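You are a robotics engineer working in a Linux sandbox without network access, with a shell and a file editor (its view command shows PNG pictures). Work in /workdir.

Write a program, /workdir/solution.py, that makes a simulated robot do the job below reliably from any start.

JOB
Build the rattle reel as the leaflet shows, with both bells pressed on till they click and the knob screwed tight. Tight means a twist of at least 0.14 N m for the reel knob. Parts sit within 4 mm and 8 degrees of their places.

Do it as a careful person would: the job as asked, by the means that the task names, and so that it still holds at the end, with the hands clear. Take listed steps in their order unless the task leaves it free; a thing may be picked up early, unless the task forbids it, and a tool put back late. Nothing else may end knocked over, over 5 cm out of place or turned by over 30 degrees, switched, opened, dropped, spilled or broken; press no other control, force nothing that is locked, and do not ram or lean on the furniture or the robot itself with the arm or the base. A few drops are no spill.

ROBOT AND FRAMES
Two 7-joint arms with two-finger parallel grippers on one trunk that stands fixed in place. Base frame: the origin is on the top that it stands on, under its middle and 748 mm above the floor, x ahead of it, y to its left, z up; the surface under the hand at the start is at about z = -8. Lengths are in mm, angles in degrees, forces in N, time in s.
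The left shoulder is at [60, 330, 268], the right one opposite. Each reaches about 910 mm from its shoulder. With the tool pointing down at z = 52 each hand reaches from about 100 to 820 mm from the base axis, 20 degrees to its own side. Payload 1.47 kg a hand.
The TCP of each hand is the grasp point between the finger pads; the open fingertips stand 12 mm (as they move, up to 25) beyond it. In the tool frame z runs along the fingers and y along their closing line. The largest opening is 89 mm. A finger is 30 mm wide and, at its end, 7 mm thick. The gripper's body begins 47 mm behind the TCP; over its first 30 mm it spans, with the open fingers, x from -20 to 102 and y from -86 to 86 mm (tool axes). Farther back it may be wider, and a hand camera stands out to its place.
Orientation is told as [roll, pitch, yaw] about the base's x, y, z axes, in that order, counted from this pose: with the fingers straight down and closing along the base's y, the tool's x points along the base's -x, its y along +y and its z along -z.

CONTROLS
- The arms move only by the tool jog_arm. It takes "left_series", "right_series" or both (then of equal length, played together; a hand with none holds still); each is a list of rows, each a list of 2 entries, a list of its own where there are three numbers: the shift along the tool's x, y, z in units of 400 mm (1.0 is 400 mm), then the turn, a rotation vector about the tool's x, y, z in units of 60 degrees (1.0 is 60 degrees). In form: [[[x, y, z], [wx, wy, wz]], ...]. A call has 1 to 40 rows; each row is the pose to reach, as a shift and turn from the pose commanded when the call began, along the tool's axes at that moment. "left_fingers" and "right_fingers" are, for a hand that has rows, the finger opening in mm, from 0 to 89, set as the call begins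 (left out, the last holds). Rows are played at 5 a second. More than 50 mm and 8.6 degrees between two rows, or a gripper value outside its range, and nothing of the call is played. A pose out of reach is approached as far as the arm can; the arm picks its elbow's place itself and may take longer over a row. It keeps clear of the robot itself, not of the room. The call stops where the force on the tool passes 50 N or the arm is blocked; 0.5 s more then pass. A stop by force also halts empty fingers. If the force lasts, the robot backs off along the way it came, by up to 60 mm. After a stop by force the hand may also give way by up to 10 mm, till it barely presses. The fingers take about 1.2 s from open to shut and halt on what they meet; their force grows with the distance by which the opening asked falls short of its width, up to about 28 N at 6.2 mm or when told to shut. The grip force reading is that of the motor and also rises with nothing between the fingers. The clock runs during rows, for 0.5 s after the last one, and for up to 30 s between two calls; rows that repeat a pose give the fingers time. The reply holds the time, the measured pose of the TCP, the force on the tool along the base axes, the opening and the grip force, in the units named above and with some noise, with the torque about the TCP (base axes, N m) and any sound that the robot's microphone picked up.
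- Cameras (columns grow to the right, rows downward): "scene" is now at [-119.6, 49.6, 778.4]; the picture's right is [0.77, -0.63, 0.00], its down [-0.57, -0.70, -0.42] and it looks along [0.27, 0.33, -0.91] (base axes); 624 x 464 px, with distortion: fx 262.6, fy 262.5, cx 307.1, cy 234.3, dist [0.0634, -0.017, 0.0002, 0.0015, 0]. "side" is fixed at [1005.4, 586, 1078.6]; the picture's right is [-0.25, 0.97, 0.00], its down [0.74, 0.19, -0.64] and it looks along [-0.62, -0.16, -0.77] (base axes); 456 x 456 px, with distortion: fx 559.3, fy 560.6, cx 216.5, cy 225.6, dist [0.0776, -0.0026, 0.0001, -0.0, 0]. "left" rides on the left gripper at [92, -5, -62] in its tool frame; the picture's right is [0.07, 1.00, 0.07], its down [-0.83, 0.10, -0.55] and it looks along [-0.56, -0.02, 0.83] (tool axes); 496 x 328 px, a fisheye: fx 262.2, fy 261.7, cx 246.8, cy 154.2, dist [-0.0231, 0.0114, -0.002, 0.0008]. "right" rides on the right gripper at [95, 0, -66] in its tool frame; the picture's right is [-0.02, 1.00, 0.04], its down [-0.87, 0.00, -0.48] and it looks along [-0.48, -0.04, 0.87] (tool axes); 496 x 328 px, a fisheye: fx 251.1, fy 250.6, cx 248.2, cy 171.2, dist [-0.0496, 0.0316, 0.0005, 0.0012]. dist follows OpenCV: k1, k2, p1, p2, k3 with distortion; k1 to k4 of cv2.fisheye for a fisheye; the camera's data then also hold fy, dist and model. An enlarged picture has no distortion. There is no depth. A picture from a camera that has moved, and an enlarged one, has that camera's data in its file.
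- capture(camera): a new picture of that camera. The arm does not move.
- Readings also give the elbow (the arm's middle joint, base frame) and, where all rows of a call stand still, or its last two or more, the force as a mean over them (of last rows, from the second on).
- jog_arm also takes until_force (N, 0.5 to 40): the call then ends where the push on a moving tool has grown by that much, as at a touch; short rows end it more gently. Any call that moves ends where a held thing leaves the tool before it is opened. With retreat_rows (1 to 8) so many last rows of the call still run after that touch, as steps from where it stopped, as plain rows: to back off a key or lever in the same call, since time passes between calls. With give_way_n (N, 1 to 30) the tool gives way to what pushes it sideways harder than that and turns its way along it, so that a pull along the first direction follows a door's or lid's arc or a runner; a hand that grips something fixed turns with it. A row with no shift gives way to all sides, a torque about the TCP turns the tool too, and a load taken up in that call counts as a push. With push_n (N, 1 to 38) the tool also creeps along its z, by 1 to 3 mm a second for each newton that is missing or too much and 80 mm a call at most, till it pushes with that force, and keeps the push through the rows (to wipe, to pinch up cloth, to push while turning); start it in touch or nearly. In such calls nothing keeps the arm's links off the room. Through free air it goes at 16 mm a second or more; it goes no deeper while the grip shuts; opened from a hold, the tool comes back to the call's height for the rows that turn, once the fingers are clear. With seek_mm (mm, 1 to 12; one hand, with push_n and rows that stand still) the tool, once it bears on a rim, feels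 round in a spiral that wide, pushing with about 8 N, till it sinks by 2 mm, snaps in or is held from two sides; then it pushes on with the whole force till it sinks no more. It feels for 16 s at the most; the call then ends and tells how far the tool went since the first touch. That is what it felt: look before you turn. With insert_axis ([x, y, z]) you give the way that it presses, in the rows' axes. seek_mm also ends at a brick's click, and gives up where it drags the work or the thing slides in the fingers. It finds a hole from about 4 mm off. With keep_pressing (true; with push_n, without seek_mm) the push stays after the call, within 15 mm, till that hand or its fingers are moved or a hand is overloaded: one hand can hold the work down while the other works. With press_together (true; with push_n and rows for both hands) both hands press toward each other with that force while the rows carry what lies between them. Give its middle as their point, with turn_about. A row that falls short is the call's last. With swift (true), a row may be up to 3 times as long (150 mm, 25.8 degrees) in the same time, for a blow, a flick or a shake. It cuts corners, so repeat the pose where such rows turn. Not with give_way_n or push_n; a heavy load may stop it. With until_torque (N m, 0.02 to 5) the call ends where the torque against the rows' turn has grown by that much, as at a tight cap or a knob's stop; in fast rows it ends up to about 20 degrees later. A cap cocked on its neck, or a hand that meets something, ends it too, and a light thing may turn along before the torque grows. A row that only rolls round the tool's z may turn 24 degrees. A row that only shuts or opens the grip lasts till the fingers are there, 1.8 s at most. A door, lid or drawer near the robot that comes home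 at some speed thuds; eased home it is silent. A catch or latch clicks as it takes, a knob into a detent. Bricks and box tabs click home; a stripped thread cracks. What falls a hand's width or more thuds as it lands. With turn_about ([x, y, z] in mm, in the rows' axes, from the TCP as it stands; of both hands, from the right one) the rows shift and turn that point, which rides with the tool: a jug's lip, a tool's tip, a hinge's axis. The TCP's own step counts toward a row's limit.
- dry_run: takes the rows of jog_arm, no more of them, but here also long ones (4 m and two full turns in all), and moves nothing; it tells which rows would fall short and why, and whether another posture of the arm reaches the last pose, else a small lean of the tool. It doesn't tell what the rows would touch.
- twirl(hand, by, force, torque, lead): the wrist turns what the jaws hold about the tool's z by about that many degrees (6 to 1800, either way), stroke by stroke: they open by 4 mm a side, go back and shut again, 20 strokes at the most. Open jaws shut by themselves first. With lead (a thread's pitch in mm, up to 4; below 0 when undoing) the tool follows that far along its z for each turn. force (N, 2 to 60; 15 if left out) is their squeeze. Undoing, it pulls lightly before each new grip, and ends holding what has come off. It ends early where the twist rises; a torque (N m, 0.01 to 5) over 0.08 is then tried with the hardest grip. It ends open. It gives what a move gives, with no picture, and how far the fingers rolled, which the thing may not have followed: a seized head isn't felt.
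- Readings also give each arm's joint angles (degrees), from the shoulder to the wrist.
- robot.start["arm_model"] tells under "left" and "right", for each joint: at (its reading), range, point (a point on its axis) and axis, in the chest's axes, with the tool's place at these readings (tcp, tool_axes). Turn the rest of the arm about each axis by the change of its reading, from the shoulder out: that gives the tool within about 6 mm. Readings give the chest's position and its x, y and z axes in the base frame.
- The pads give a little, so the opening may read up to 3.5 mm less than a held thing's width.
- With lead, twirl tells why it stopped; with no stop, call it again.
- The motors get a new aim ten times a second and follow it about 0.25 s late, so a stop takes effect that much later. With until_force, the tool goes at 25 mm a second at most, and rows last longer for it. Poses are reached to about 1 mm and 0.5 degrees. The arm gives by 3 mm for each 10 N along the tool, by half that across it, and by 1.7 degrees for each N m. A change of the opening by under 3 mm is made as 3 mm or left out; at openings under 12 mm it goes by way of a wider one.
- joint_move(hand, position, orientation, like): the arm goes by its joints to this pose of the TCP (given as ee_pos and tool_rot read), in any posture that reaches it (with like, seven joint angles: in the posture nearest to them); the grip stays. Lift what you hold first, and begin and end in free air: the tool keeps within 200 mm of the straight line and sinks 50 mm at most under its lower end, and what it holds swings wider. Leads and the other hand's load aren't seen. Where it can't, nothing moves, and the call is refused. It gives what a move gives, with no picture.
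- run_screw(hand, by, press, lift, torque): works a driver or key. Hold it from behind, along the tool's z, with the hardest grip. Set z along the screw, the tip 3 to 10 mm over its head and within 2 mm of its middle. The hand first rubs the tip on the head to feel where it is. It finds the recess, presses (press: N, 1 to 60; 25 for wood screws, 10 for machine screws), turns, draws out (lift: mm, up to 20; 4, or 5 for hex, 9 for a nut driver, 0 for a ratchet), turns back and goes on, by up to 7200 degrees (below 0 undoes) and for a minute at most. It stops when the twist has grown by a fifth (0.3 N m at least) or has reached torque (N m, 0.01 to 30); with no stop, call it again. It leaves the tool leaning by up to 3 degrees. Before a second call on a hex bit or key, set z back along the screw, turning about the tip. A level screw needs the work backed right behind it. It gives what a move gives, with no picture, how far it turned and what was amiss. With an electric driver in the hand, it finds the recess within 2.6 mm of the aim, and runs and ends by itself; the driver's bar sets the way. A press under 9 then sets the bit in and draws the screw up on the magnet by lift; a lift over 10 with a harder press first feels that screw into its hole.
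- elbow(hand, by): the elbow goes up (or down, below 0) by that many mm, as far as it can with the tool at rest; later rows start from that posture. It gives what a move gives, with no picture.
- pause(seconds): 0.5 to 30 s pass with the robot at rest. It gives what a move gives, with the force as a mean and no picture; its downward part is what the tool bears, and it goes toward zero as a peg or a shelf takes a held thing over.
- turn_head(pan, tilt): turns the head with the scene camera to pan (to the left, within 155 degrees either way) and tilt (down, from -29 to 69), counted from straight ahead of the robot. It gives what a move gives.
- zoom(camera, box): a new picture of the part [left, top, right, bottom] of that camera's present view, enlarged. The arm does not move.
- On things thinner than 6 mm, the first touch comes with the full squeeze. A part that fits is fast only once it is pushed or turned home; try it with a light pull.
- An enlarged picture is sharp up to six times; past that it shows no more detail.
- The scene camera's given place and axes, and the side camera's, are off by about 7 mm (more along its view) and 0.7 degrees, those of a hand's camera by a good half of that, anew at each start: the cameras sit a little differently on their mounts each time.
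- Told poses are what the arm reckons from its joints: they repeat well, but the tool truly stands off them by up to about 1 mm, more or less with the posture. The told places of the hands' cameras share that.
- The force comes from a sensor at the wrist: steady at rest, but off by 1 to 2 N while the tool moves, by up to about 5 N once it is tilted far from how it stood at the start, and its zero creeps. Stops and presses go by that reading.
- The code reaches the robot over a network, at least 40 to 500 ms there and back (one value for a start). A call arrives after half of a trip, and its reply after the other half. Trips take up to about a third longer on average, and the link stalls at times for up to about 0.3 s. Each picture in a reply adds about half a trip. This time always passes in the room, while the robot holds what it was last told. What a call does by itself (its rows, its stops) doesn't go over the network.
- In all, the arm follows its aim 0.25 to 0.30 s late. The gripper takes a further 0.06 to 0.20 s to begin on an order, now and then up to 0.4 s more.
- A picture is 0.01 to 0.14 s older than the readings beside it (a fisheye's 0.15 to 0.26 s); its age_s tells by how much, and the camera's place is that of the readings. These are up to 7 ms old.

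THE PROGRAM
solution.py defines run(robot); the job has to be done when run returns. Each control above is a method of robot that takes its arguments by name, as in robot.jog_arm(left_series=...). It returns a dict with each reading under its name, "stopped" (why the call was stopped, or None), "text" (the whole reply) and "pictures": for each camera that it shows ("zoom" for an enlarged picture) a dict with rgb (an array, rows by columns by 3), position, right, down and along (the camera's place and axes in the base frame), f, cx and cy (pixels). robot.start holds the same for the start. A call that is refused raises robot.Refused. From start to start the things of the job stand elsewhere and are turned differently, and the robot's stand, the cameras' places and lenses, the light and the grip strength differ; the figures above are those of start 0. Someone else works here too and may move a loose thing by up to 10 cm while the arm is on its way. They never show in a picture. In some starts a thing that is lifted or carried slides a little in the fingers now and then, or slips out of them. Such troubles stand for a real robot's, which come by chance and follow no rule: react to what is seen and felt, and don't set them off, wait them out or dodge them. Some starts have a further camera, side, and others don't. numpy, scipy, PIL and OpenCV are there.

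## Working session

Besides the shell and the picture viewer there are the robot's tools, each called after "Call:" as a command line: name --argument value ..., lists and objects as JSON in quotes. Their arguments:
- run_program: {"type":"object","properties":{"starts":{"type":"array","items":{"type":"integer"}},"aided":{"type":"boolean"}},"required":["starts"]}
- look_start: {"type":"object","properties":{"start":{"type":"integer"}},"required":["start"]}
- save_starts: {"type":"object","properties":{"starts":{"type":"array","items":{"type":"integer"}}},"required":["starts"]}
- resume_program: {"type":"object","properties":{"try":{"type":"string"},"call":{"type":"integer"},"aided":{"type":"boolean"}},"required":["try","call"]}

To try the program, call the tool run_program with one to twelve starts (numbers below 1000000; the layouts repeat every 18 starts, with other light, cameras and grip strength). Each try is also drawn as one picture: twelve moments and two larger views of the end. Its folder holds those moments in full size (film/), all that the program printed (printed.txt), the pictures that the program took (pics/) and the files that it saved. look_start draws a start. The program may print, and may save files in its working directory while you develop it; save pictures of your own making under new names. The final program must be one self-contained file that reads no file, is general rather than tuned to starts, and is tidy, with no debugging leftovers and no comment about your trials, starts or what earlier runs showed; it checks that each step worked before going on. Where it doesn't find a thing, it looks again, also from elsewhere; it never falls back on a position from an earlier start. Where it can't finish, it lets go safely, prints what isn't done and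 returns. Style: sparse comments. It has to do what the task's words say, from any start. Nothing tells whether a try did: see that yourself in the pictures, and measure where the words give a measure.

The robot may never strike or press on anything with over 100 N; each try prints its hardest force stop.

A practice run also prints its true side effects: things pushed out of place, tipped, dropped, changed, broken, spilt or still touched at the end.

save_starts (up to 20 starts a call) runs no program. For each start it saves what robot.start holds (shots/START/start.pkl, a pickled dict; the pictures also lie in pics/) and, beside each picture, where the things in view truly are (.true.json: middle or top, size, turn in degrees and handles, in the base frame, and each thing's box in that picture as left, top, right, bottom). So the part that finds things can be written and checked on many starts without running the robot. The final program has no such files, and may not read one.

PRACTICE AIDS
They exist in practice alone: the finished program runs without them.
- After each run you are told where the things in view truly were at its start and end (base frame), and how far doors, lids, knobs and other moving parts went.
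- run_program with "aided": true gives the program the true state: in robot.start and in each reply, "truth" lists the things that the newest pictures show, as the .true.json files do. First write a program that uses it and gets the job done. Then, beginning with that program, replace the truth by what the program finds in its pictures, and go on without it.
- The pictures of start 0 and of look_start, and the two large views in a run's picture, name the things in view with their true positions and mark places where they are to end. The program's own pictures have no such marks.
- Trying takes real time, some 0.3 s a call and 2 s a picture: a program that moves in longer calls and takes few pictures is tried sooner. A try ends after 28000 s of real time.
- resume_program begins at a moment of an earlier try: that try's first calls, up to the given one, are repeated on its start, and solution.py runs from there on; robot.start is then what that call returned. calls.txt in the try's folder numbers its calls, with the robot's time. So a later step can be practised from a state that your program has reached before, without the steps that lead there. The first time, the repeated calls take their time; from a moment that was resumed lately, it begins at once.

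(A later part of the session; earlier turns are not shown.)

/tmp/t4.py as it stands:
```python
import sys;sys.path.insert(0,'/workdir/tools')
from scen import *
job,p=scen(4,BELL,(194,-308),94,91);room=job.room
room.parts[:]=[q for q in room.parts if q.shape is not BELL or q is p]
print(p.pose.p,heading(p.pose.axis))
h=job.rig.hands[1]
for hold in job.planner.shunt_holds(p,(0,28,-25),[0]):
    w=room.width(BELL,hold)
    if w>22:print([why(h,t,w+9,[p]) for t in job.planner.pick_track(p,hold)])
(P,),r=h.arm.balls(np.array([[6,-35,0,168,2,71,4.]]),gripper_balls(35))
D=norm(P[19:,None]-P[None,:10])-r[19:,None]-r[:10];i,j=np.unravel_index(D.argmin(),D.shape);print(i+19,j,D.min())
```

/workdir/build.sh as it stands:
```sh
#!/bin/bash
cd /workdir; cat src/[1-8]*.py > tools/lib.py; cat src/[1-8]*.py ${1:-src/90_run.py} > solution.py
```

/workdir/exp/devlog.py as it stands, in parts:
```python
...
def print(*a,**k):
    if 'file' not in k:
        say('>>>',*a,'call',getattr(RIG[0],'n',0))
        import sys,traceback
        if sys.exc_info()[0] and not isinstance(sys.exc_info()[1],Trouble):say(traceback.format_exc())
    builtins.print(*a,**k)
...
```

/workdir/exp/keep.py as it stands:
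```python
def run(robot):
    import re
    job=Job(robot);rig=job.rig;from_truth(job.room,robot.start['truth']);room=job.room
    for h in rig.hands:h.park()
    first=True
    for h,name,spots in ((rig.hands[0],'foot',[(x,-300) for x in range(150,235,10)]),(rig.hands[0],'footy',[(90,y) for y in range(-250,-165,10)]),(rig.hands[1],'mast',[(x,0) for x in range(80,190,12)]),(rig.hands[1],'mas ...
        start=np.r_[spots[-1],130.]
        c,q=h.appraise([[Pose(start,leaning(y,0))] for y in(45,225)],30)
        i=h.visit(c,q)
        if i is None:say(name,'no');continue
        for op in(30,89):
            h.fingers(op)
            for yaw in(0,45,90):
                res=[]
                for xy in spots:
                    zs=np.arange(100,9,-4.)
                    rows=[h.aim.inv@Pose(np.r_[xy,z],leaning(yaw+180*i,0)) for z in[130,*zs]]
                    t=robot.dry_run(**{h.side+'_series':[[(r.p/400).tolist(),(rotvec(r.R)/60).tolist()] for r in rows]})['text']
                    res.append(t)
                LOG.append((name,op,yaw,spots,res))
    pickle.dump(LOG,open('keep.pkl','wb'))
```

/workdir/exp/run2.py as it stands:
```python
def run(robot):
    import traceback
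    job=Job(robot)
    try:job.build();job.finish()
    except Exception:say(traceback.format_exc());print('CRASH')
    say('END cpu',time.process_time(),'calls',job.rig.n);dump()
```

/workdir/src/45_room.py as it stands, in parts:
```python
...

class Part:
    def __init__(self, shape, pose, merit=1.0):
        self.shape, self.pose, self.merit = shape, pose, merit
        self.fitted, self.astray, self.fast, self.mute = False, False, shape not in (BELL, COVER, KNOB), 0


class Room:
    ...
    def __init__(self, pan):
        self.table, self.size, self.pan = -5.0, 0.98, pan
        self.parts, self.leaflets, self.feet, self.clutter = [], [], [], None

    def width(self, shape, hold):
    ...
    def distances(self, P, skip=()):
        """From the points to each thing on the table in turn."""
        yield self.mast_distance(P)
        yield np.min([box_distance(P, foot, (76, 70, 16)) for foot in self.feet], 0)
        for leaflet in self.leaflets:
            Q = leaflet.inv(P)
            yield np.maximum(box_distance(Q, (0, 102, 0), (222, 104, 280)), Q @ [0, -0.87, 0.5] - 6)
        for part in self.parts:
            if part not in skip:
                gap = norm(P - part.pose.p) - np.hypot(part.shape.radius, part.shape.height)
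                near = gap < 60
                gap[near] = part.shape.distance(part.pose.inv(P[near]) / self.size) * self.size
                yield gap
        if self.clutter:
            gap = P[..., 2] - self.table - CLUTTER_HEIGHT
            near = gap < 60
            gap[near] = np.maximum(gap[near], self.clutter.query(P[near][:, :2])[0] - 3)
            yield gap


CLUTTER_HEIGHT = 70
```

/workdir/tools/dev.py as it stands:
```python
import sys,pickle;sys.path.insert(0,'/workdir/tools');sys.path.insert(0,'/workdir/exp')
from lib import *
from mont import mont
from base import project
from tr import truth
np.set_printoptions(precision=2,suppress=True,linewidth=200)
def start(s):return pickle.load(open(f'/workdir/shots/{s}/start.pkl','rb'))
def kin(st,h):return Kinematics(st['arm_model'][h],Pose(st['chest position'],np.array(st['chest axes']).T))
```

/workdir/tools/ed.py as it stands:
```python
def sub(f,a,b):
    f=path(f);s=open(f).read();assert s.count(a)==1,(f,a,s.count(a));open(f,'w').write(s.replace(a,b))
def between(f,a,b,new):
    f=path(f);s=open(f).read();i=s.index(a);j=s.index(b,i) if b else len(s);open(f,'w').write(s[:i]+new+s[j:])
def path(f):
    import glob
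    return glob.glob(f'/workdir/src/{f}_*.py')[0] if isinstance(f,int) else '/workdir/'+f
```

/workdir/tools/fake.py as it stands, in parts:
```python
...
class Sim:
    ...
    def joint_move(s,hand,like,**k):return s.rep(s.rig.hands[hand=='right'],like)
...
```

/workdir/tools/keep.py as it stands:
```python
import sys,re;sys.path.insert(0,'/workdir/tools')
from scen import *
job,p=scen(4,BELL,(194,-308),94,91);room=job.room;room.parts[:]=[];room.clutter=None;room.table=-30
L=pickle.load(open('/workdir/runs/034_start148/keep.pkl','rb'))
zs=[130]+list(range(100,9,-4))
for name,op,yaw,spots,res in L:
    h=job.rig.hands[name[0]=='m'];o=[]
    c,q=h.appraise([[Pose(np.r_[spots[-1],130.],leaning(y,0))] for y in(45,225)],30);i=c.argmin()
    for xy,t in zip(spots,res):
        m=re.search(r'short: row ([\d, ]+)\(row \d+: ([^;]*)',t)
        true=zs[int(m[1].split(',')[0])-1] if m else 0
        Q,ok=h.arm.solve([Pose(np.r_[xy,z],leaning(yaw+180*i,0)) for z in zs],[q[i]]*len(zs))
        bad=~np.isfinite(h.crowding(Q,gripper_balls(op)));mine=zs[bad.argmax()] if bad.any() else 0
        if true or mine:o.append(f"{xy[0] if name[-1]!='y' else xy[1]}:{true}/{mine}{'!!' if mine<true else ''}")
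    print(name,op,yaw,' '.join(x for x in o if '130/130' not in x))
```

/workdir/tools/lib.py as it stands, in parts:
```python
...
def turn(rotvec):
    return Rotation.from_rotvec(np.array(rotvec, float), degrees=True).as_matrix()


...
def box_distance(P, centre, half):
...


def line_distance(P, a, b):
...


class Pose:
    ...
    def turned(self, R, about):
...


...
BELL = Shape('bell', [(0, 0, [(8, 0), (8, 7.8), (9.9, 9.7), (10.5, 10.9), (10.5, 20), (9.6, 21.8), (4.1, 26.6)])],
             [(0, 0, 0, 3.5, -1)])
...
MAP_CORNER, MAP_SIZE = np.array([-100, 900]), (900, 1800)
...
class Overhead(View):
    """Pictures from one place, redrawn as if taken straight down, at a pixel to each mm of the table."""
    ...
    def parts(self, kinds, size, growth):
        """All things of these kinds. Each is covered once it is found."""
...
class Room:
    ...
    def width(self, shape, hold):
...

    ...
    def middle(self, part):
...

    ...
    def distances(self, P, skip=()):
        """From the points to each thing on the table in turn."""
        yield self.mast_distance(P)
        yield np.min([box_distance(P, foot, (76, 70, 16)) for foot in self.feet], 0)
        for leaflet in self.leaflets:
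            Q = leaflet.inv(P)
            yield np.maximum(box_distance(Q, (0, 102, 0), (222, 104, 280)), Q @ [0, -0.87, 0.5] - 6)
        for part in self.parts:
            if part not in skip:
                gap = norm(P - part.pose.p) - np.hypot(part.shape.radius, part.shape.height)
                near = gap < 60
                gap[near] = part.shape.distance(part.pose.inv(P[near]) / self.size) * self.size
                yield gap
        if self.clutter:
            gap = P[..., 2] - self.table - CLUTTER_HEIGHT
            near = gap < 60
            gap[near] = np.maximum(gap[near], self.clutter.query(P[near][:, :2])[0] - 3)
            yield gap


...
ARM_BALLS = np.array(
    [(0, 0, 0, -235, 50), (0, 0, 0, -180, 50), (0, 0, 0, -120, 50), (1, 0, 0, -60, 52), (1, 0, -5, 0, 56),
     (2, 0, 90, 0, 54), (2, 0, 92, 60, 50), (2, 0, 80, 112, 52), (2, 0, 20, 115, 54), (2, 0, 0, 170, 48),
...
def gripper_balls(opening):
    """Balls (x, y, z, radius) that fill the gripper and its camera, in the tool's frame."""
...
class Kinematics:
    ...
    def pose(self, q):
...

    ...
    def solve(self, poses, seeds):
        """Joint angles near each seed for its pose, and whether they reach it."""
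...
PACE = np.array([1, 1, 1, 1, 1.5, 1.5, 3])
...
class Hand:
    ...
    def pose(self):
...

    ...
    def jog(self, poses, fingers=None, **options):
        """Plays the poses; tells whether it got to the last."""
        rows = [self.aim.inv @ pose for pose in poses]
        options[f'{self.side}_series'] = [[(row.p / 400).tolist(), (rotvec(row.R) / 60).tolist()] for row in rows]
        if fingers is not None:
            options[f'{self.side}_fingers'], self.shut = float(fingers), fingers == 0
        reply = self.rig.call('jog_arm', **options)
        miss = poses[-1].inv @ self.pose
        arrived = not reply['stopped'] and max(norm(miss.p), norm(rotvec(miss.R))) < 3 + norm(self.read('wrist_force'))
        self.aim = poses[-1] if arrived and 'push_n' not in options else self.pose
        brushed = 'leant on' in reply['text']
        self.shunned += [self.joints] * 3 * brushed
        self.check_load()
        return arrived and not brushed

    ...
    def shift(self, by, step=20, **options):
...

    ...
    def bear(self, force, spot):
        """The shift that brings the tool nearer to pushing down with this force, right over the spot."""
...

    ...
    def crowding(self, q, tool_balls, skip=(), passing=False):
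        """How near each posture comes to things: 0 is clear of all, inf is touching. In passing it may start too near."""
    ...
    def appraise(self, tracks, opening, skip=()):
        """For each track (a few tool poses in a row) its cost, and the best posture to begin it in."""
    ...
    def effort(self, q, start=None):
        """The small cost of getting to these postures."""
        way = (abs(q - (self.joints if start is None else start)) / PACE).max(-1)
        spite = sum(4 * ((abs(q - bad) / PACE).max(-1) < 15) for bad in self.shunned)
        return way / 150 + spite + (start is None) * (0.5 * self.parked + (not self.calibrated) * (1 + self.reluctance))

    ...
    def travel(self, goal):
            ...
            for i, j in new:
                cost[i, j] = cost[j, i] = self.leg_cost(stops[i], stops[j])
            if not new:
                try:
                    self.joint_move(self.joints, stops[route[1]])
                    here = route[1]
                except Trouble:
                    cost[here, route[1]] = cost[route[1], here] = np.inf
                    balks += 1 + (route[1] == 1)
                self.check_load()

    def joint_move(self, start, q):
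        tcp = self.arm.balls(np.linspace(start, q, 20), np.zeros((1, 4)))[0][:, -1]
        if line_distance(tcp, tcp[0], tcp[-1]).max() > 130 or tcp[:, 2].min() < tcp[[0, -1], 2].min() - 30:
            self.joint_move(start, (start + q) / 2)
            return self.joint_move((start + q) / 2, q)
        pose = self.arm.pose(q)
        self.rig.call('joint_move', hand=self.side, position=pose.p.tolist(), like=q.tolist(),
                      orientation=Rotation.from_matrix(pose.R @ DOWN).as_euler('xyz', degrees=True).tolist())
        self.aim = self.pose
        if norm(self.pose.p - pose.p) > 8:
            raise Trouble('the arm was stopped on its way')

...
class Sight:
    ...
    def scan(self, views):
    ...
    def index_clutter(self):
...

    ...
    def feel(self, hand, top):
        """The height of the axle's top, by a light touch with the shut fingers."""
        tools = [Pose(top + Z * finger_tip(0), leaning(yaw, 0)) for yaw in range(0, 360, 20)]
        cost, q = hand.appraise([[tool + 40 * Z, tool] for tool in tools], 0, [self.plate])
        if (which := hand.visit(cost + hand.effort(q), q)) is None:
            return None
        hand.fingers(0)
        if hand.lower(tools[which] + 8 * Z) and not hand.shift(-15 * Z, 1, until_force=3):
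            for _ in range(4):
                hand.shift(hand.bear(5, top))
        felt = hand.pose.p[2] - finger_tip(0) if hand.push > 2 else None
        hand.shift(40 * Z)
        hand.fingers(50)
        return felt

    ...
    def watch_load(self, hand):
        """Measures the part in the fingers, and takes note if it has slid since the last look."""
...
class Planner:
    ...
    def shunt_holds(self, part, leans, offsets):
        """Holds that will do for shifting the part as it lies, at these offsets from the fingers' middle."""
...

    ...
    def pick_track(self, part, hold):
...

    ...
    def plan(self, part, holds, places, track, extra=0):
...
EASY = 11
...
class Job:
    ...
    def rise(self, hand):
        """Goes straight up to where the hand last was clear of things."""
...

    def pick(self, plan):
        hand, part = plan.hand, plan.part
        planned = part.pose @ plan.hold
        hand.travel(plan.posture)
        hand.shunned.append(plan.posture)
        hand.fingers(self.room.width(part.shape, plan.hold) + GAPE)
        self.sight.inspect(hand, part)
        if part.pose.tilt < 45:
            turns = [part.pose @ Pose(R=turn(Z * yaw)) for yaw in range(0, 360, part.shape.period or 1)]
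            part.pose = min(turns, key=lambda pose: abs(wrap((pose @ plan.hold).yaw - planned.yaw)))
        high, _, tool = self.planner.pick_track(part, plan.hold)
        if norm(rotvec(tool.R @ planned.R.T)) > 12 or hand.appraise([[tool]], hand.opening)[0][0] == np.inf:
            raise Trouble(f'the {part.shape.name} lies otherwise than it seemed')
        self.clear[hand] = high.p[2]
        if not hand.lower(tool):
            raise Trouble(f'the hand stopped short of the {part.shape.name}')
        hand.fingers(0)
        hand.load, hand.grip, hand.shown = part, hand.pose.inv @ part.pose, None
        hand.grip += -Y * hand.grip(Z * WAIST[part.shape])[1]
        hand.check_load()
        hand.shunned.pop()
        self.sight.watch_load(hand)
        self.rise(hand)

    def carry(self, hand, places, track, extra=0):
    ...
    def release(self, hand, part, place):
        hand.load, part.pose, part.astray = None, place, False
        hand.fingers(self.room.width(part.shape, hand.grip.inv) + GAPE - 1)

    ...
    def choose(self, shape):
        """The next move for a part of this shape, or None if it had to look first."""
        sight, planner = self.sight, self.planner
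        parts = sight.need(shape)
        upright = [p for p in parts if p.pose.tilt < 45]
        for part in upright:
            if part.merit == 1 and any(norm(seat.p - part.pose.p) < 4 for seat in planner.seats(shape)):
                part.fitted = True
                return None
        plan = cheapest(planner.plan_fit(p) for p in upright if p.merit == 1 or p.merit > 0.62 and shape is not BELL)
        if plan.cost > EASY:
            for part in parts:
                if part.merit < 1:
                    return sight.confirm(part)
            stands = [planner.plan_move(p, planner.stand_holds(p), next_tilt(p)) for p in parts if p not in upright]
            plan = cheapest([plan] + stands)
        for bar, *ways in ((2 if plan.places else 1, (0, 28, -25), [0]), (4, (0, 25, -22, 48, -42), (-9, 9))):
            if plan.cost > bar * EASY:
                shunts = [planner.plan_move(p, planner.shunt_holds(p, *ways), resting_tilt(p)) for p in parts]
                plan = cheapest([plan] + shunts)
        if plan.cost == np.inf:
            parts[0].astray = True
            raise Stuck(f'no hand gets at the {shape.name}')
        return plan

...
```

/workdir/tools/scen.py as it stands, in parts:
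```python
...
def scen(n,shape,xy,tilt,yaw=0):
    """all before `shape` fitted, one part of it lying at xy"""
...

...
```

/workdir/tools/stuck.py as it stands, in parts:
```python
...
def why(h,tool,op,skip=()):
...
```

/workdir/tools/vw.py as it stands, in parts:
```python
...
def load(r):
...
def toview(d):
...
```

```bash
cd /workdir && python - <<'E'
import sys;sys.path.insert(0,'tools')
from ed import *
sub(50,"[(0, 0, 0, -235, 50), (0, 0, 0, -180, 50), (0, 0, 0, -120, 50), (1, 0, 0, -60, 52),","[(0, 0, 0, -235, 62), (0, 0, 0, -180, 66), (0, 0, 0, -120, 58), (1, 0, 0, -60, 54),")
E
./build.sh; python tools/keep.py | grep foot; python /tmp/t4.py | tail -2; python tools/fake.py '[4,3,11,0]' '[0]' | cut -c1-250
```

```text
foot 30 0 190:0/24
foot 30 45 
foot 30 90 190:100/100 200:48/64
foot 89 0 190:0/24
foot 89 45 
foot 89 90 210:100/96!! 220:32/32
footy 30 0 -200:44/100 -190:0/64
footy 30 45 -210:130/68!!
footy 30 90 -200:0/24
footy 89 0 -180:24/96 -170:0/28
footy 89 45 -210:130/68!!
footy 89 90 -200:0/24
[['0.0+0.1', '0.0+0.2', '0.0+0.2'], ['0.1+0.5', '0.1+0.5', '0.1+0.5'], ['0.1+0.7', '0.1+0.8', '0.2+0.8']]
27 1 56.78871910642209
4 0 33s OK calr6 sp~R-25:10 spR38:4 peR38:3 be~R-30:14 beR0:4 +beR be~R-25:18 be~R-42:11 beR0:4 +beR ruR0:2 ruR0:2 ruR0:3 call6 ruL0:2 coL0:2 knR0:5 +knR
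3 0 37s OK call6 spL38:4 peL38:5 calr6 be~R56:16 beR0:3 +beR be~R0:17 be~R-42:12 beR0:4 +beR ruR0:2 ruR0:2 ruR0:2 ru~L-25:11 ruL0:2 coL0:2 knL0:3 +knL
0 0 20s OK call6 spL38:4 peL38:3 be~L-30:15 beL0:4 +beL calr6 be~R-42:16 beL0:8 +beL ruL0:3 ruL0:3 ruL0:5 SHORT@lower ruL0:8 coL0:5 knL0:2 +knL
11 0 29s OK call6 spL38:5 peL38:4 be~L-42:16 beL0:6 +beL be~L-36:22 calr6 beR0:6 +beR ruR0:2 ruR0:3 ru~L-25:14 ruR0:5 ru~R-25:12 ruR0:4 coL0:5 kn~L-25:9 knR0:3 +knR
```

```bash
cd /workdir && cat tools/vw.py | head -30; grep "scan v" runs/033_start148/out.txt | cut -c1-330; grep -n "class Overhead" -A125 src/40_finding.py
```

```text
import sys;sys.path.insert(0,'/workdir/tools')
from dev import *
import glob
def load(r):
    f=open(glob.glob(f'/workdir/runs/{r}/views.pkl')[-1],'rb');V=[]
    while 1:
        try:d=pickle.load(f)
        except Exception:break
        V+=d if isinstance(d,list) else[d]
    for d in V:
        if d['rgb'].ndim<3:d['rgb']=cv2.imdecode(d['rgb'],1);d['open']=cv2.imdecode(d['open'],0)>0
    return V
def toview(d):
    v=View(dict(rgb=d['rgb'],f=d['f'],cx=d['c'][0],cy=d['c'][1]),Pose(*d['cam']),d['tool'] and Pose(*d['tool']));v.open=np.float32(d['open']);return v
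def draw(d,tag=''):
    im=np.uint8(d['rgb']*(.6+.4*d['open'][...,None]))[:,:,::-1].copy();best={}
    for m in d['marks']:
        if m[0] not in best or m[3]>best[m[0]][3]:best[m[0]]=m
    for m in best.values():
        for uv,w in zip(m[1],m[2]):cv2.circle(im,np.int32(uv.round()),1,(255,255,0) if w>.4 else(255,0,255),-1)
    cv2.putText(im,tag+' '+' '.join(f'{m[0][:4]} {m[3]:.2f}' for m in best.values()),(3,18),0,.6,(255,255,255),2);return im
if __name__=='__main__':
    # vw.py cols width run:idx,idx run:idx ...
    ims=[]
    for a in sys.argv[3:]:
        r,ii=a.split(':');V=load(r)
        ims+=[draw(V[i],f"{r.split('start')[-1]}:{i}") for i in eval('['+ii+']')]
    mont(ims,'/tmp/a.png',int(sys.argv[1]),int(sys.argv[2]))
[12] scan v 0 wall[263. -38.]t0 0.76; pegg[167. 186.]t0 0.77; cove[348. 321.]t0 0.77; rung[ 349. -133.]t0 0.77; rung[ 365. -215.]t0 0.74; rung[ 248. -230.]t0 0.75; rung[354. -87.]t0 0.74; knob[ 87. -82.]t0 0.72; spac[19. 74.]t0 0.73; bell[ 208. -315.]t138 0.65; bell[ 155. -203.]t0 0.78
[102] scan v 13 pegg[153. 196.]t0 0.72; cove[334. 330.]t0 0.66; knob[ 71. -71.]t0 0.80; rung[ 230. -218.]t0 0.72; rung[ 345. -203.]t0 0.75; rung[ 330. -122.]t0 0.71; bell[ 197. -297.]t138 0.60; rung[336. -77.]t0 0.70; bell[ 145. -199.]t138 0.71; spac[ 3. 84.]t0 0.73
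[126] scan v 17 cove[332. 328.]t0 0.65; spac[ 5. 84.]t0 1.00; pegg[153. 196.]t0 0.72; knob[ 71. -71.]t0 0.80; rung[ 230. -218.]t0 0.72; rung[ 345. -203.]t0 0.75; rung[ 330. -122.]t0 0.71; bell[ 197. -297.]t138 0.60; rung[336. -77.]t0 0.70; bell[ 145. -199.]t138 0.71
[162] scan v 21 rung[ 331. -124.]t0 0.69; rung[ 345. -205.]t0 0.69; knob[ 71. -72.]t0 0.78; rung[ 230. -219.]t0 0.77; spac[ -4. 155.]t0 0.72; rung[336. -78.]t0 0.58; bell[ 193. -308.]t94 0.65; bell[ 137. -191.]t138 0.72; cove[332. 328.]t0 0.65; pegg[153. 196.]t0 0.72
73:class Overhead(View):
74-    """Pictures from one place, redrawn as if taken straight down, at a pixel to each mm of the table."""
75-
76-    def __init__(self, views, table):
77-        eye = views[0].camera.p
78-        self.table, camera = table, Pose(eye, np.diag([1, -1, -1]))
79-        lens = dict(f=eye[2] - table, cx=eye[0] - MAP_CORNER[0], cy=MAP_CORNER[1] - eye[1])
80-        rays = camera.R @ np.array([[1, 0, -lens['cx']], [0, 1, -lens['cy']], [0, 0, lens['f']]])
81-        rgb, shown = np.zeros(MAP_SIZE[::-1] + (3,), np.float32), np.zeros(MAP_SIZE[::-1], np.float32)
82-        columns, rows = np.meshgrid(*map(np.arange, MAP_SIZE), sparse=True)
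83-        for v in views:
84-            H = np.array([[v.f, 0, v.centre[0]], [0, v.f, v.centre[1]], [0, 0, 1]]) @ v.camera.R.T @ rays
85-            frame = blur(np.pad(np.ones_like(v.open[8:-8, 8:-8]), 8), 3)
86-            part, share, free = (cv2.warpPerspective(a, H, MAP_SIZE, flags=cv2.INTER_LINEAR | cv2.WARP_INVERSE_MAP)
87-                                 for a in (v.rgb, frame, v.open))
88-            share *= H[2, 0] * columns + H[2, 1] * rows + H[2, 2] > 0
89-            rgb += share[..., None] * (part - rgb)
90-            shown += share * (free - shown)
91-        super().__init__(dict(lens, rgb=rgb), camera)
92-        self.open *= shown > 0.8
93-        tone = np.log(cv2.medianBlur(np.uint8(rgb), 5) + np.float32(25))
94-        self.busy = cv2.morphologyEx(tone, cv2.MORPH_GRADIENT, round_kernel(2)).max(2)
95-
96-    def spot(self, uv, height=0.0):
97-        """The place on the table under what shows at this pixel from this height."""
98-        ray = self.camera.R @ np.r_[uv - self.centre, self.f]
99-        return self.camera.p + ray * (1 - height / self.f) - height * Z
100-
101-    def rings(self, radius, height, most):
102-        radius *= self.f / (self.f - height)
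103-        x, y = np.meshgrid(*[np.arange(-int(radius) - 6, int(radius) + 7)] * 2)
104-        band = np.exp(-((np.hypot(x, y) - radius) / (1 + 0.03 * radius)) ** 2 + 2j * np.arctan2(y, x))
105-        band /= abs(band).sum()
106-        score = sum(cv2.filter2D(self.grain(2)[..., i], -1, k) for i, k in enumerate((band.real, band.imag)))
107-        return peaks(score, 41, 0.25, most)
108-
109-    def specks(self):
110-        """Small dark or glinting things with calm table round them."""
111-        tone = np.log(cv2.pyrDown(self.rgb[..., :2]) + 25)
112-        free = cv2.pyrDown(self.open)
113-        dark = cv2.morphologyEx(tone, cv2.MORPH_BLACKHAT, round_kernel(12)).max(2) * free
114-        ring = np.float32(round_kernel(22) - np.pad(round_kernel(15), 7))
115-        unrest, seen = (cv2.filter2D(a, -1, ring) for a in (cv2.pyrDown(np.float32(self.busy > 0.15)) * free, free))
116-        score = blur(dark, 3) * (free > 0.99) * (blur(cv2.pyrDown(self.busy), 5) > 0.1)
117-        return [2 * uv for uv in peaks(score, 17, 0.18, 300) if unrest[uv[1], uv[0]] < 0.3 * seen[uv[1], uv[0]]]
118-
119-    def merit(self, fit):
120-        """A bell mirrors the table, so less of its outline shows; it is told by its glints on a calm ground."""
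121-        doubt = 0.1 * (1 - self.shows(fit.pose(fit.shape.hull() * fit.size)))
122-        if fit.shape is not BELL:
123-            return fit.score - doubt - 0.11 * (fit.pose.tilt > 45)
124-        within, around = (np.r_[busy, 0.1] for busy in self.patches(self.busy, BELL, fit.pose, fit.size))
125-        return 0.42 + 0.3 * fit.score - doubt + 0.12 * np.log((np.median(within) + 0.01) / (np.percentile(around, 88) + 0.01))
126-
127-    def identify(self, kinds, uv, size, growth):
128-        """The best fit among these (shape, tilt) for the thing at this pixel, if there is any."""
129-        fits = []
130-        for shape, tilt in kinds:
131-            spot = self.spot(uv, 10 if tilt or shape in DISCS else shape.middle[2])
132-            sizes = size + growth * np.array([-1, 0, 1]) if growth and shape.period else [size]
133-            tries = [(*self.search(shape, shape.rests(tilt, spot, s), s, 4.5 if shape.period else 4 + shape.height / 4)[0], s)
134-                     for s in sizes]
135-            score, pose, grown = max(tries, key=lambda t: t[0])
136-            if score > (0.12 if shape in DISCS else 0.2) and looks_like(shape, self, pose, grown):
137-                fits.append(Fit(shape, self, pose, grown, FLAT, growth=growth / 2))
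138-                if shape in DISCS and fits[-1].score < 0.52 and not growth:
139-                    fits.append(self.aslant(shape, spot, size, 12))
140-        return max(fits, key=self.merit, default=None)
141-
142-    def parts(self, kinds, size, growth):
143-        """All things of these kinds. Each is covered once it is found."""
144-        found, small = [], (SPACER, KNOB, RUNG, BELL)
145-
146-        def nearest(point):
147-            return min((norm((point - p.pose(p.shape.middle))[:2]) for p in found), default=np.inf)
148-
149-        for shapes, clues in (([PLATE], lambda: self.rings(20 * size, 17, 6)), (DISCS, lambda: self.rings(53.5 * size, 10, 6)),
150-                              (small, self.specks), (small, lambda: [uv for uv in self.specks() if nearest(self.spot(uv)) < 70])):
151-            wanted = [kind for kind in kinds if kind[0] in shapes]
152-            for uv in clues() if wanted else ():
153-                fit = self.open[uv[1], uv[0]] and self.identify(wanted, uv, size, growth)
154-                if fit and self.merit(fit) > 0.52 and nearest(fit.pose(fit.shape.middle)) > 18:
155-                    found.append(Part(fit.shape, fit.pose, min(self.merit(fit), 0.9)))
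156-                    self.cover(fit.pose(np.vstack([fit.shape.hull(4), Z * (fit.shape.height + 8)]) * fit.size))
157-        return found
158-
159-    def clutter(self):
160-        """Sharp edges of things that haven't the colour of wood."""
161-        pale = paleness(self.rgb)
162-        calm = (self.busy < 0.1) & (self.open > 0)
163-        wood = np.percentile(pale[calm], 35) if calm.any() else 0.4
164-        return (self.busy > 0.4) & (pale > max(wood + 0.15, 0.55))
165-
166-
```

```bash
cd /workdir && cat > /tmp/t5.py <<'E'
import sys;sys.path.insert(0,'/workdir/tools')
from vw import load,toview
from scen import *
V=load('033_start148')
job,p=scen(4,BELL,(194,-308),94,-89);room=job.room;sg=job.sight
keep=[q for q in room.parts if q.shape is not BELL or q is p];room.parts[:]=[];sg.cells[:]=np.nan
ims=[]
for ids in([0,1,2,3,4],[13,14],[17,18],[21,22]):
    vs=[toview(V[i]) for i in ids]
    if ids[0]==0:
        for v in vs:v.camera=v.camera+np.array([-16.41,10.1,3.86])
    sg.scan(vs)
    o=Overhead(vs,room.table);im=np.uint8(o.rgb*(.5+.5*o.open[...,None]))[...,::-1].copy()
    for xy in sg.places[sg.cells>.25]:cv2.circle(im,(int(xy[0]-MAP_CORNER[0]),int(MAP_CORNER[1]-xy[1])),2,(0,0,255),-1)
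    x0,y0=int(-30-MAP_CORNER[0]),int(MAP_CORNER[1]+100);ims.append(im[y0:y0+400,x0:x0+400])
cv2.imwrite('/tmp/a.png',np.hstack(ims))
room.parts[:]=keep
h=job.rig.hands[1]
for yaw in (0,180):
  p.pose=p.pose.turned(turn(Z*yaw),room.middle(p))
  for hold in job.planner.shunt_holds(p,(0,28,-25),[0]):
    w=room.width(BELL,hold);c,q=h.appraise([job.planner.pick_track(p,hold)],w+9)
    if w>22 and why(h,p.pose@hold,w+9)!=['IK']*3:print(c,q.round(),[why(h,t,w+9) for t in job.planner.pick_track(p,hold)])
E
python /tmp/t5.py
```

```text
[6.87] [[  40.  -37.  -38.  165.  -16.   75. -159.]] [['IK', '0.6+1.3', '1.5+2.4'], ['IK', '1.4+1.7', '1.4+2.8'], ['IK', '4.5+2.5', 'IK']]
[3.16] [[  6. -35.  -0. 168.   2.  72.   4.]] [['0.0+0.1', '0.0+0.2', '0.0+0.2'], ['0.9+0.5', '0.9+0.5', '0.9+0.5'], ['3.3+0.7', '3.3+0.8', '3.4+0.8']]
[6.83] [[  41.  -37.  -38.  165.  -16.   75. -158.]] [['IK', '0.6+1.3', '1.5+2.4'], ['IK', '1.4+1.7', '1.4+2.8'], ['IK', '4.5+2.5', 'IK']]
[3.13] [[  6. -35.  -0. 168.   2.  72.   4.]] [['0.0+0.1', '0.0+0.2', '0.0+0.2'], ['0.9+0.5', '0.9+0.5', '0.9+0.5'], ['3.3+0.7', '3.3+0.8', '3.4+0.8']]
```

View /tmp/a.png

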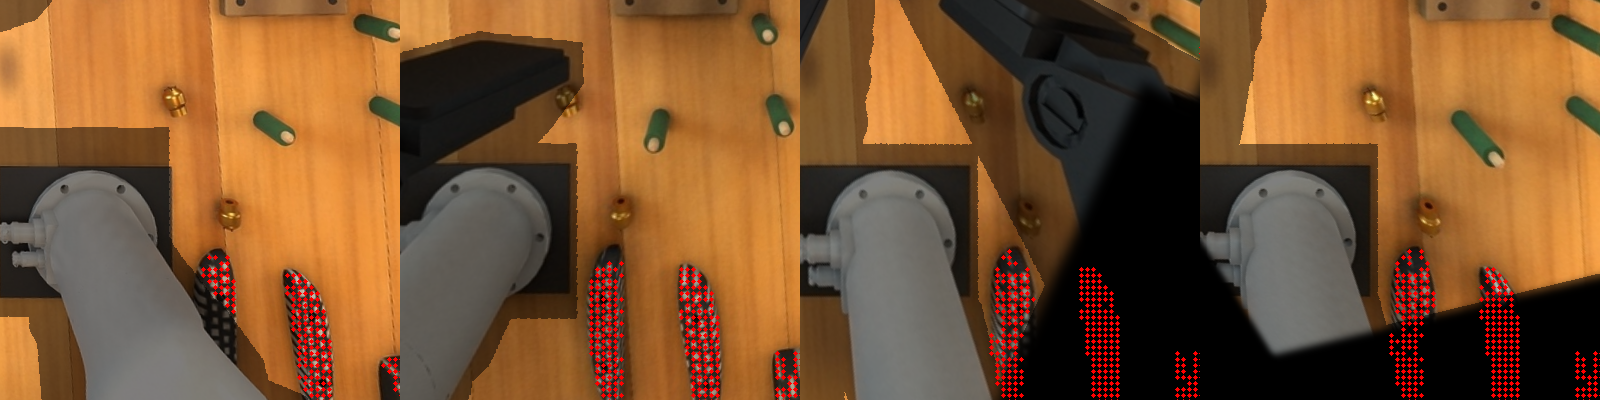

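```bash
cd /workdir && python - <<'E'
import sys;sys.path.insert(0,'tools')
from ed import *
sub(45,"""

CLUTTER_HEIGHT = 70

""","")
sub(45,"""class Part:
""","""# How high other things on the table are taken to be: as a rule, and where the hand has to come down beside them by feel.
CLUTTER_HEIGHT, RIM_HEIGHT = 70, 30


class Part:
""")
sub(45,"""        self.parts, self.leaflets, self.feet, self.clutter = [], [], [], None
""","""        self.parts, self.leaflets, self.feet = [], [], []
        self.clutter, self.clutter_height = None, CLUTTER_HEIGHT
""")
sub(45,"self.table - CLUTTER_HEIGHT","self.table - self.clutter_height")
sub(60,"spite = sum(4 * ((abs(q - bad) / PACE).max(-1) < 15) for bad in self.shunned)","spite = 4 * sum((abs(q - bad) / PACE).max(-1) < 15 for bad in self.shunned) ** 2")
sub(60,"[self.joints] * 3 * brushed","[self.joints] * 2 * brushed")
sub(70,"hand.shift(hand.bear(5, top))","hand.shift(hand.bear(4, hand.pose.p))")
sub(80,"""        if plan.cost == np.inf:
            parts[0].astray = True
""","""        if plan.cost > 4 * EASY and self.room.clutter_height > RIM_HEIGHT:
            self.room.clutter_height = RIM_HEIGHT
            return None
        if plan.cost == np.inf:
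            parts[0].astray = True
""")
sub(80,"""        hand.shunned.pop()
        self.sight.watch_load(hand)
        self.rise(hand)
""","""        hand.shunned.pop()
        self.sight.watch_load(hand)
        self.rise(hand)
""")
sub(80,"""        hand.load, part.pose, part.astray = None, place, False
""","""        hand.load, part.pose, part.astray, self.room.clutter_height = None, place, False, CLUTTER_HEIGHT
""")
E
tail -12 src/45_room.py | cat -A | cut -c1-60 | tail -5; ./build.sh; grep -v "load v\|seated" runs/033_start160/out.txt | sed -n 6,36p | cut -c1-230
```

```text
            gap = P[..., 2] - self.table - self.clutter_heig
            near = gap < 60$
            gap[near] = np.maximum(gap[near], self.clutter.q
            yield gap$
$
[90] calib right [-1.29  0.32 -1.43] [ 0.07  0.09 -0.13] size 0.9280 table -4.67 [173.5 -69.7  -4.7] yaw 124.4 tilt 0.1 scene err [-3.11 -4.65  0.33]  ERR[-0.5  1.3 -0.1] y0 t0
[92] scan v 13 cove[240. 212.]t0 0.71; pegg[437. 238.]t0 0.70; spac[442. -84.]t0 0.76; rung[346.   4.]t0 0.73; rung[ 317. -181.]t0 0.77; rung[ 282. -261.]t0 0.74; bell[ 336. -283.]t94 0.77; bell[448.  17.]t94 0.81; rung[ 391. -182
[92] PICK spacer fit right cost 3.6 lean 38 [  20.   15.   -4.  124.   45.   60. -133.] call 41
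[102] inspect v 16 spacer [442.1 -85.5  -4.7] yaw 0.1 tilt 0.0 moved [-0.2 -2. ] sp0.84  ERR[ 1.1  0.5 -0.2] y0 t0
[115] reel v 19 [174.6 -70.   -4.8] yaw 124.3 tilt 0.2 wa0.88  ERR[ 0.5  0.8 -0.2] y0 t0
[132] slide True [ 0.46 -0.23  0.01] F [-0.6 -0.7  2.9] call 60 [  42.    0.    1.  156.   48.   50. -151.]
[138] reel v 20 [174.6 -70.   -4.8] yaw 124.3 tilt 0.1 wa0.85  ERR[ 0.6  0.9 -0.2] y0 t0
[140] PICK pegged disc fit right cost 3.7 lean 38 [ 70.  49.  -3.  70. -39.  66. 107.] call 65
[147] inspect v 21 pegged disc [435.9 235.5  -4.7] yaw 143.8 tilt 0.0 moved [-1.3 -2.7] pe0.74  ERR[-1.1  0.5  0.2] y-0 t0
[159] REFUSED  was refused: it found no way there; nothing moved [ 71.  49.  -4.  71. -39.  66. 108.] [  22.  -22.   -6.  149.   31.   76. -135.] [429. 238. 111.] [ 262. -146.  184.]
[161] REFUSED  was refused: it found no way there; nothing moved [ 71.  45.  -4.  68. -38.  71. 104.] [  22.  -22.   -6.  149.   31.   76. -135.] [428. 238. 169.] [ 262. -146.  184.]
[161] >>> Setback: the pegged disc cannot be brought there call 75
[176] PICK pegged disc fit right cost 3.8 lean 38 [ 68.  37.  -5.  93. -49.  40.  95.] call 82
[179] inspect v 24 pegged disc [437.  235.9  -4.7] yaw 139.0 tilt 0.0 moved [1.2 0.4] pe0.76  ERR[-1.   0.9  0.2] y-0 t0
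[194] REFUSED  was refused: it found no way there; nothing moved [ 68.  37.  -4.  93. -49.  41.  96.] [  34.   -1.   -4.  128.   23.   85. -148.] [430. 235. 112.] [290. -93. 184.]
[196] REFUSED  was refused: it found no way there; nothing moved [ 67.  32.  -3.  91. -46.  46.  91.] [  34.   -1.   -4.  128.   23.   85. -148.] [430. 235. 170.] [290. -93. 184.]
[196] >>> Setback: the pegged disc cannot be brought there call 95
[211] PICK pegged disc fit right cost 4.9 lean 38 [ 67.  34.  -7.  99. -51.  30.  89.] call 102
[214] inspect v 27 pegged disc [436.7 236.6  -4.7] yaw 119.9 tilt 0.0 moved [-0.3  0.6] pe0.71  ERR[-1.3  0.6  0.2] y-0 t0
[231] REFUSED  was refused: it found no way there; nothing moved [ 65.  24.  -2.  94. -41.  42.  75.] [   2.   17.   45.  111.    6.   91. -151.] [430. 234. 241.] [284. -32. 184.]
[239] reel v 30 [174.1 -69.4  -4.9] yaw 124.3 tilt 0.2 wa0.85  ERR[ 0.2  1.4 -0.3] y0 t0
[260] slide True [0.5  0.25 0.51] F [-0.5 -1.1  4.1] call 130 [   4.   12.   46.  139.   14.   65. -152.]
[267] reel v 31 [174.3 -69.5  -4.9] yaw 124.3 tilt 0.1 wa0.77 re0.63  ERR[-0.6  0.4 -0.4] y0 t0  ERR[-0.3  1.  -0.3] y-0 t0
[271] inspect v 32 bell [448.1  27.2   6.3] yaw 87.9 tilt 94.0 moved [-0.6 -1.7] be0.72  ERR[0.6 0.9 0.5] y180 t94
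[275] inspect v 33 bell [ 348.6 -281.2    6.3] yaw 18.5 tilt 94.0 moved [ 1.  -1.6] be0.75  ERR[1.9 0.9 0.5] y-180 t94
[275] PICK bell lay right cost 12.2 lean -42 [ 34.  12.  -2. 132.  78.  35.  57.] call 139
[288] inspect v 34 bell [447.8  26.    6.3] yaw 87.5 tilt 94.0 moved [-0.4 -1.3] be0.82  ERR[ 0.2 -0.3  0.5] y180 t94
[319] PICK bell fit right cost 3.7 lean 0 [ 40.  11.   0. 126.  -0.  43. -25.] call 159
[325] inspect v 37 bell [421.3 -25.9  -4.7] yaw 0.0 tilt 0.0 moved [-0.6 -0.2] be0.68  ERR[ 0.3  1.1 -0.3] y0 t0
[342] reel v 40 [174.6 -69.4  -4.4] yaw 124.4 tilt 0.3 wa0.84 re0.65  ERR[-0.7  0.5  0.1] y0 t0  ERR[-0.3  1.1  0.3] y-0 t0
[355] slide True [-0.04 -0.67  0.41] F [-0.3 -0.2  0. ] call 180 [ 69. -19.   4. 166.   2.  33.  82.]
```

```bash
cd /workdir && grep -h "REFUSED" runs/0[123]*/out.txt | cut -c1-200 | sed 's/was refused://' | awk 'NR%2==0' | tail -24; tail -c 200 src/45_room.py | cat -A | tail -3; head -2 src/50_arm.py
```

```text
[692] REFUSED   it found no way there; nothing moved [  82.  -25.   -0.  115.   -0.   90. -128.] [  82.   21.    0.  107.    0.   52. -128.] [107.  -9. 386.] [ 136. -212.  126.]
[679] REFUSED   it found no way there; nothing moved [ -6.  29.  -2. 104.  25.  84.  25.] [ -55.   33.   47.  106.   16.   84. -132.] [488. 291.  97.] [488. 299. 156.]
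[278] REFUSED   it found no way there; nothing moved [ 55.   0.   4. 125. -43.  42. -95.] [ 74.  55. -44.  81.   9. 107. 147.] [394. -82. 226.] [400.  81.  94.]
[521] REFUSED   it found no way there; nothing moved [20. 30. -1. 99. 12. 92. 13.] [ -28.   38.   48.   97.    6.   96. -138.] [ 430. -154.  104.] [ 435. -158.  162.]
[289] REFUSED   it found no way there; nothing moved [ 41.  65.  -4.  38. -20.  87. -64.] [ 17.   1.  -3. 127.  23.  67.  47.] [635.  31. 103.] [ 422. -159.  163.]
[289] REFUSED   it found no way there; nothing moved [ 41.  65.  -4.  38. -20.  87. -64.] [ 18.  -6.  -5. 104.  21.  96.  57.] [635.  31. 103.] [ 422. -159.  353.]
[324] REFUSED   it found no way there; nothing moved [ 12.  18.  -5. 120.  35.  75.  33.] [ -37.   28.   46.  111.   19.   85. -135.] [ 426. -162.  104.] [ 433. -167.  161.]
[474] REFUSED   it found no way there; nothing moved [ 11.  18.  -4. 121.  35.  75.  32.] [ -36.   28.   46.  110.   19.   85. -135.] [ 425. -164.  103.] [ 432. -166.  161.]
[769] REFUSED   it found no way there; nothing moved [ 79.  11.   3. 133. 101.  17.  59.] [ 53. -25.   0. 115.   0.  90. -71.] [134. 188. 104.] [267. -57. 387.]
[860] REFUSED   it found no way there; nothing moved [ 16.  10.  -5. 131.  37.  71.  33.] [ -29.   24.   39.  124.   25.   74. -142.] [ 375. -148.  104.] [ 380. -148.  102.]
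[286] REFUSED   it found no way there; nothing moved [ 40.  20.   2. 106.  16.  93.  21.] [   1.   31.   41.  118.   28.   67. -134.] [298.  23. 158.] [275. -43.  96.]
[157] REFUSED   it found no way there; nothing moved [ 72.  49.  -6.  71. -37.  66. 107.] [  23.  -27.   -6.  143.   29.   86. -130.] [431. 237. 112.] [ 263. -146.  244.]
[188] REFUSED   it found no way there; nothing moved [ 67.  37.  -4.  93. -50.  40.  96.] [  34.   -1.   -4.  128.   23.   84. -148.] [430. 233. 111.] [289. -93. 184.]
[219] REFUSED   it found no way there; nothing moved [ 64.  23.  -1.  95. -41.  42.  73.] [   2.   17.   45.  111.    6.   91. -151.] [432. 232. 242.] [284. -31. 184.]
[571] REFUSED   it found no way there; nothing moved [62. 40.  0. 83. 12. 98. 15.] [  21.   45.   52.   78.    6.  106. -127.] [227. 100. 103.] [222. 112. 232.]
[678] REFUSED   it found no way there; nothing moved [ 35.  14.  -2. 127.  22.  78.  20.] [  -8.   27.   41.  120.   11.   82. -149.] [277.  86.  97.] [283.  86.  95.]
[671] REFUSED   it found no way there; nothing moved [ 78. -25.   0. 115.   0.  90. 169.] [ 78.  43.  -0.  76.  -0.  61. 170.] [131.  -4. 386.] [ 195. -308.  102.]
[748] REFUSED   it found no way there; nothing moved [ 78. -25.   0. 115.   0.  90. 169.] [ 78.  43.  -0.  76.  -0.  61. 169.] [130.  -5. 386.] [ 195. -308.  102.]
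[886] REFUSED   it found no way there; nothing moved [ 78. -25.  -0. 115.   0.  90. 169.] [ 78.  43.  -0.  76.  -0.  61. 169.] [130.  -4. 386.] [ 195. -308.  102.]
[964] REFUSED   it found no way there; nothing moved [ 79. -25.  -0. 115.  -0.  90. 170.] [ 78.  43.  -0.  76.  -0.  61. 169.] [131.  -5. 386.] [ 195. -309.  102.]
[298] REFUSED   it found no way there; nothing moved [ 43.  25.  -2. 109.  18.  86.  18.] [  -1.   30.   41.  118.   26.   69. -135.] [299.  24.  98.] [287. -28.  96.]
[159] REFUSED   it found no way there; nothing moved [ 71.  49.  -4.  71. -39.  66. 108.] [  22.  -22.   -6.  149.   31.   76. -135.] [429. 238. 111.] [ 262. -146.  184.]
[194] REFUSED   it found no way there; nothing moved [ 68.  37.  -4.  93. -49.  41.  96.] [  34.   -1.   -4.  128.   23.   85. -148.] [430. 235. 112.] [290. -93. 184.]
[231] REFUSED   it found no way there; nothing moved [ 65.  24.  -2.  94. -41.  42.  75.] [   2.   17.   45.  111.    6.   91. -151.] [430. 234. 241.] [284. -32. 184.]
            gap[near] = np.maximum(gap[near], self.clutter.query(P[near][:, :2])[0] - 3)$
            yield gap$
$
# ---------------------------------------------------------------- the arms
```

```bash
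cd /workdir && python - <<'E'
import sys;sys.path.insert(0,'tools')
from ed import *
sub(60,"""                    balks += 1 + (route[1] == 1)
""","""                    balks += 1 + (route[1] == 1)
                    if abs(self.joints - stops[here]).max() > 20:
                        self.joint_move(self.joints, stops[here])
""")
sub(60,"""        if line_distance(tcp, tcp[0], tcp[-1]).max() > 130 or tcp[:, 2].min() < tcp[[0, -1], 2].min() - 30:
""","""        strays = line_distance(tcp, tcp[0], tcp[-1]).max() > 130 or tcp[:, 2].min() < tcp[[0, -1], 2].min() - 30
        if strays or abs(q - start).max() > 140:
""")
E
echo >> src/45_room.py; ./build.sh; python tools/fake.py '[4,16]' '[0]' | cut -c1-250; cat > /tmp/t6.py <<'E'
import sys;sys.path.insert(0,'/workdir/tools')
from scen import *
job,p=scen(4,BELL,(194,-308),94,-89);room=job.room;sg=job.sight
room.parts[:]=[q for q in room.parts if q.shape is not BELL or q is p]
x,y=sg.places[...,0],sg.places[...,1]
sg.cells[(abs(x-184)<24)&(y<-342)&(y>-500)]=1;sg.index_clutter()
for i in range(2):
    t=time.process_time();pl=job.choose(BELL);print(pl and(pl.cost,pl.hand.side,pl.posture.round()),room.clutter_height,time.process_time()-t)
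E
python /tmp/t6.py; ./mk.sh exp/run2.py
```

```text
4 0 37s OK calr6 sp~R-25:10 spR38:4 peR38:3 be~R-30:14 beR0:4 +beR be~R-25:18 be~R-42:11 beR0:4 +beR ruR0:2 ruR0:2 ruR0:3 call6 ruL0:2 coL0:2 knR0:5 +knR
16 0 39s OK calr6 spR38:4 peR38:4 be~R-42:12 beR0:4 +beR be~R-25:15 be~R-42:11 beR0:4 +beR ruR0:3 ruR0:3 ruR0:3 ruR0:5 coR0:2 knR0:1 +knR
(np.float64(25.792006337800306), 'left', array([109.,  34., -34., 107.,  57.,  24., -53.])) 70 9.177740147
(np.float64(25.792006337800306), 'left', array([109.,  34., -34., 107.,  57.,  24., -53.])) 70 8.968940224999999
```

```bash
cd /workdir && python - <<'E'
import sys;sys.path.insert(0,'tools')
from ed import *
sub(50,"[(0, 0, 0, -235, 62), (0, 0, 0, -180, 66), (0, 0, 0, -120, 58), (1, 0, 0, -60, 54),","[(0, 0, 0, -235, 56), (0, 0, 0, -180, 56), (0, 0, 0, -120, 58), (1, 0, 0, -60, 54),")
sub(45,"box_distance(P, foot, (76, 70, 16)) for foot in self.feet]","box_distance(P, foot, half) for foot in self.feet for half in ((76, 70, 16), (75, 65, 95))]")
E
./build.sh;  python tools/keep.py | grep foot; python /tmp/t6.py; python tools/fake.py '[4,3,11,0,9,13]' '[0]' | cut -c1-250; cat > /tmp/t7.py <<'E'
import sys;sys.path.insert(0,'/workdir/tools')
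from scen import *
job,p=scen(4,BELL,(194,-308),94,-89);room=job.room;room.parts[:]=[];room.clutter=None
for i,q in((0,[110,35,-36,106,52,28,132]),(0,[109,34,-34,107,57,24,-53]),(1,[70,-61,-31,177,-40,87,-21])):
    h=job.rig.hands[i];R=h.arm.pose(q).R;zs=np.arange(100,20,-4.)
    Q,ok=h.arm.solve([Pose([194,-301,z],R) for z in zs],[q]*len(zs))
    bad=~np.isfinite(h.crowding(Q,gripper_balls(29.8)));print(zs[bad.argmax()] if bad.any() else 0)
E
python /tmp/t7.py
```

```text
foot 30 0 190:0/12
foot 30 45 
foot 30 90 190:100/100 200:48/56
foot 89 0 190:0/12
foot 89 45 
foot 89 90 210:100/96!! 220:32/36
footy 30 0 -200:44/100
footy 30 45 -210:130/68!!
footy 30 90 
footy 89 0 -180:24/96
footy 89 45 -210:130/68!!
footy 89 90 
(np.float64(22.450963530848647), 'right', array([  5., -11.,  -0., 154.,   2.,  79.,   2.])) 70 16.626859602
(np.float64(22.450963530848647), 'right', array([  5., -11.,  -0., 154.,   2.,  79.,   2.])) 70 15.401190970999998
4 0 36s OK calr6 sp~R-25:10 spR38:4 peR38:3 be~R-30:15 beR0:4 +beR be~R-25:18 be~R-42:11 beR0:4 +beR ruR0:2 ruR0:2 ruR0:3 call6 ruL0:2 coL0:2 knR0:5 +knR
3 0 47s OK call6 spL38:4 peL38:5 be~L0:17 be~L-42:12 beL0:4 +beL calr6 be~R56:19 beR0:3 +beR ruR0:2 ruR0:2 ruR0:2 ru~L-25:11 ruL0:2 coL0:2 knL0:3 +knL
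0 0 21s OK call6 spL38:4 peL38:3 be~L-30:15 beL0:4 +beL calr6 be~R-42:16 beL0:8 +beL ruL0:3 ruL0:3 ruL0:5 SHORT@lower ruL0:8 coL0:5 knL0:2 +knL
11 0 31s OK call6 spL38:5 peL38:4 be~L-42:16 beL0:6 +beL be~L-36:22 calr6 beR0:6 +beR ruR0:2 ruR0:3 ru~L-25:14 ruR0:5 ru~R-25:12 ruR0:4 coL0:5 kn~L-25:9 knR0:3 +knR
13 0 22s OK calr6 spR38:4 peR38:5 be~R-36:17 beR0:4 +beR be~R-30:17 beR0:4 +beR ruR0:3 ruR0:3 ruR0:5 call6 ruL0:5 coL0:2 knL0:3 +knL
9 0 23s OK call6 spL38:5 peL38:4 be~L-42:11 beL0:4 +beL be~L-30:16 beL0:5 +beL ruL0:2 ruL0:3 ruL0:3 ruL0:5 SHORT@lower coL0:7 knL0:2 +knL
64.0
64.0
64.0
```

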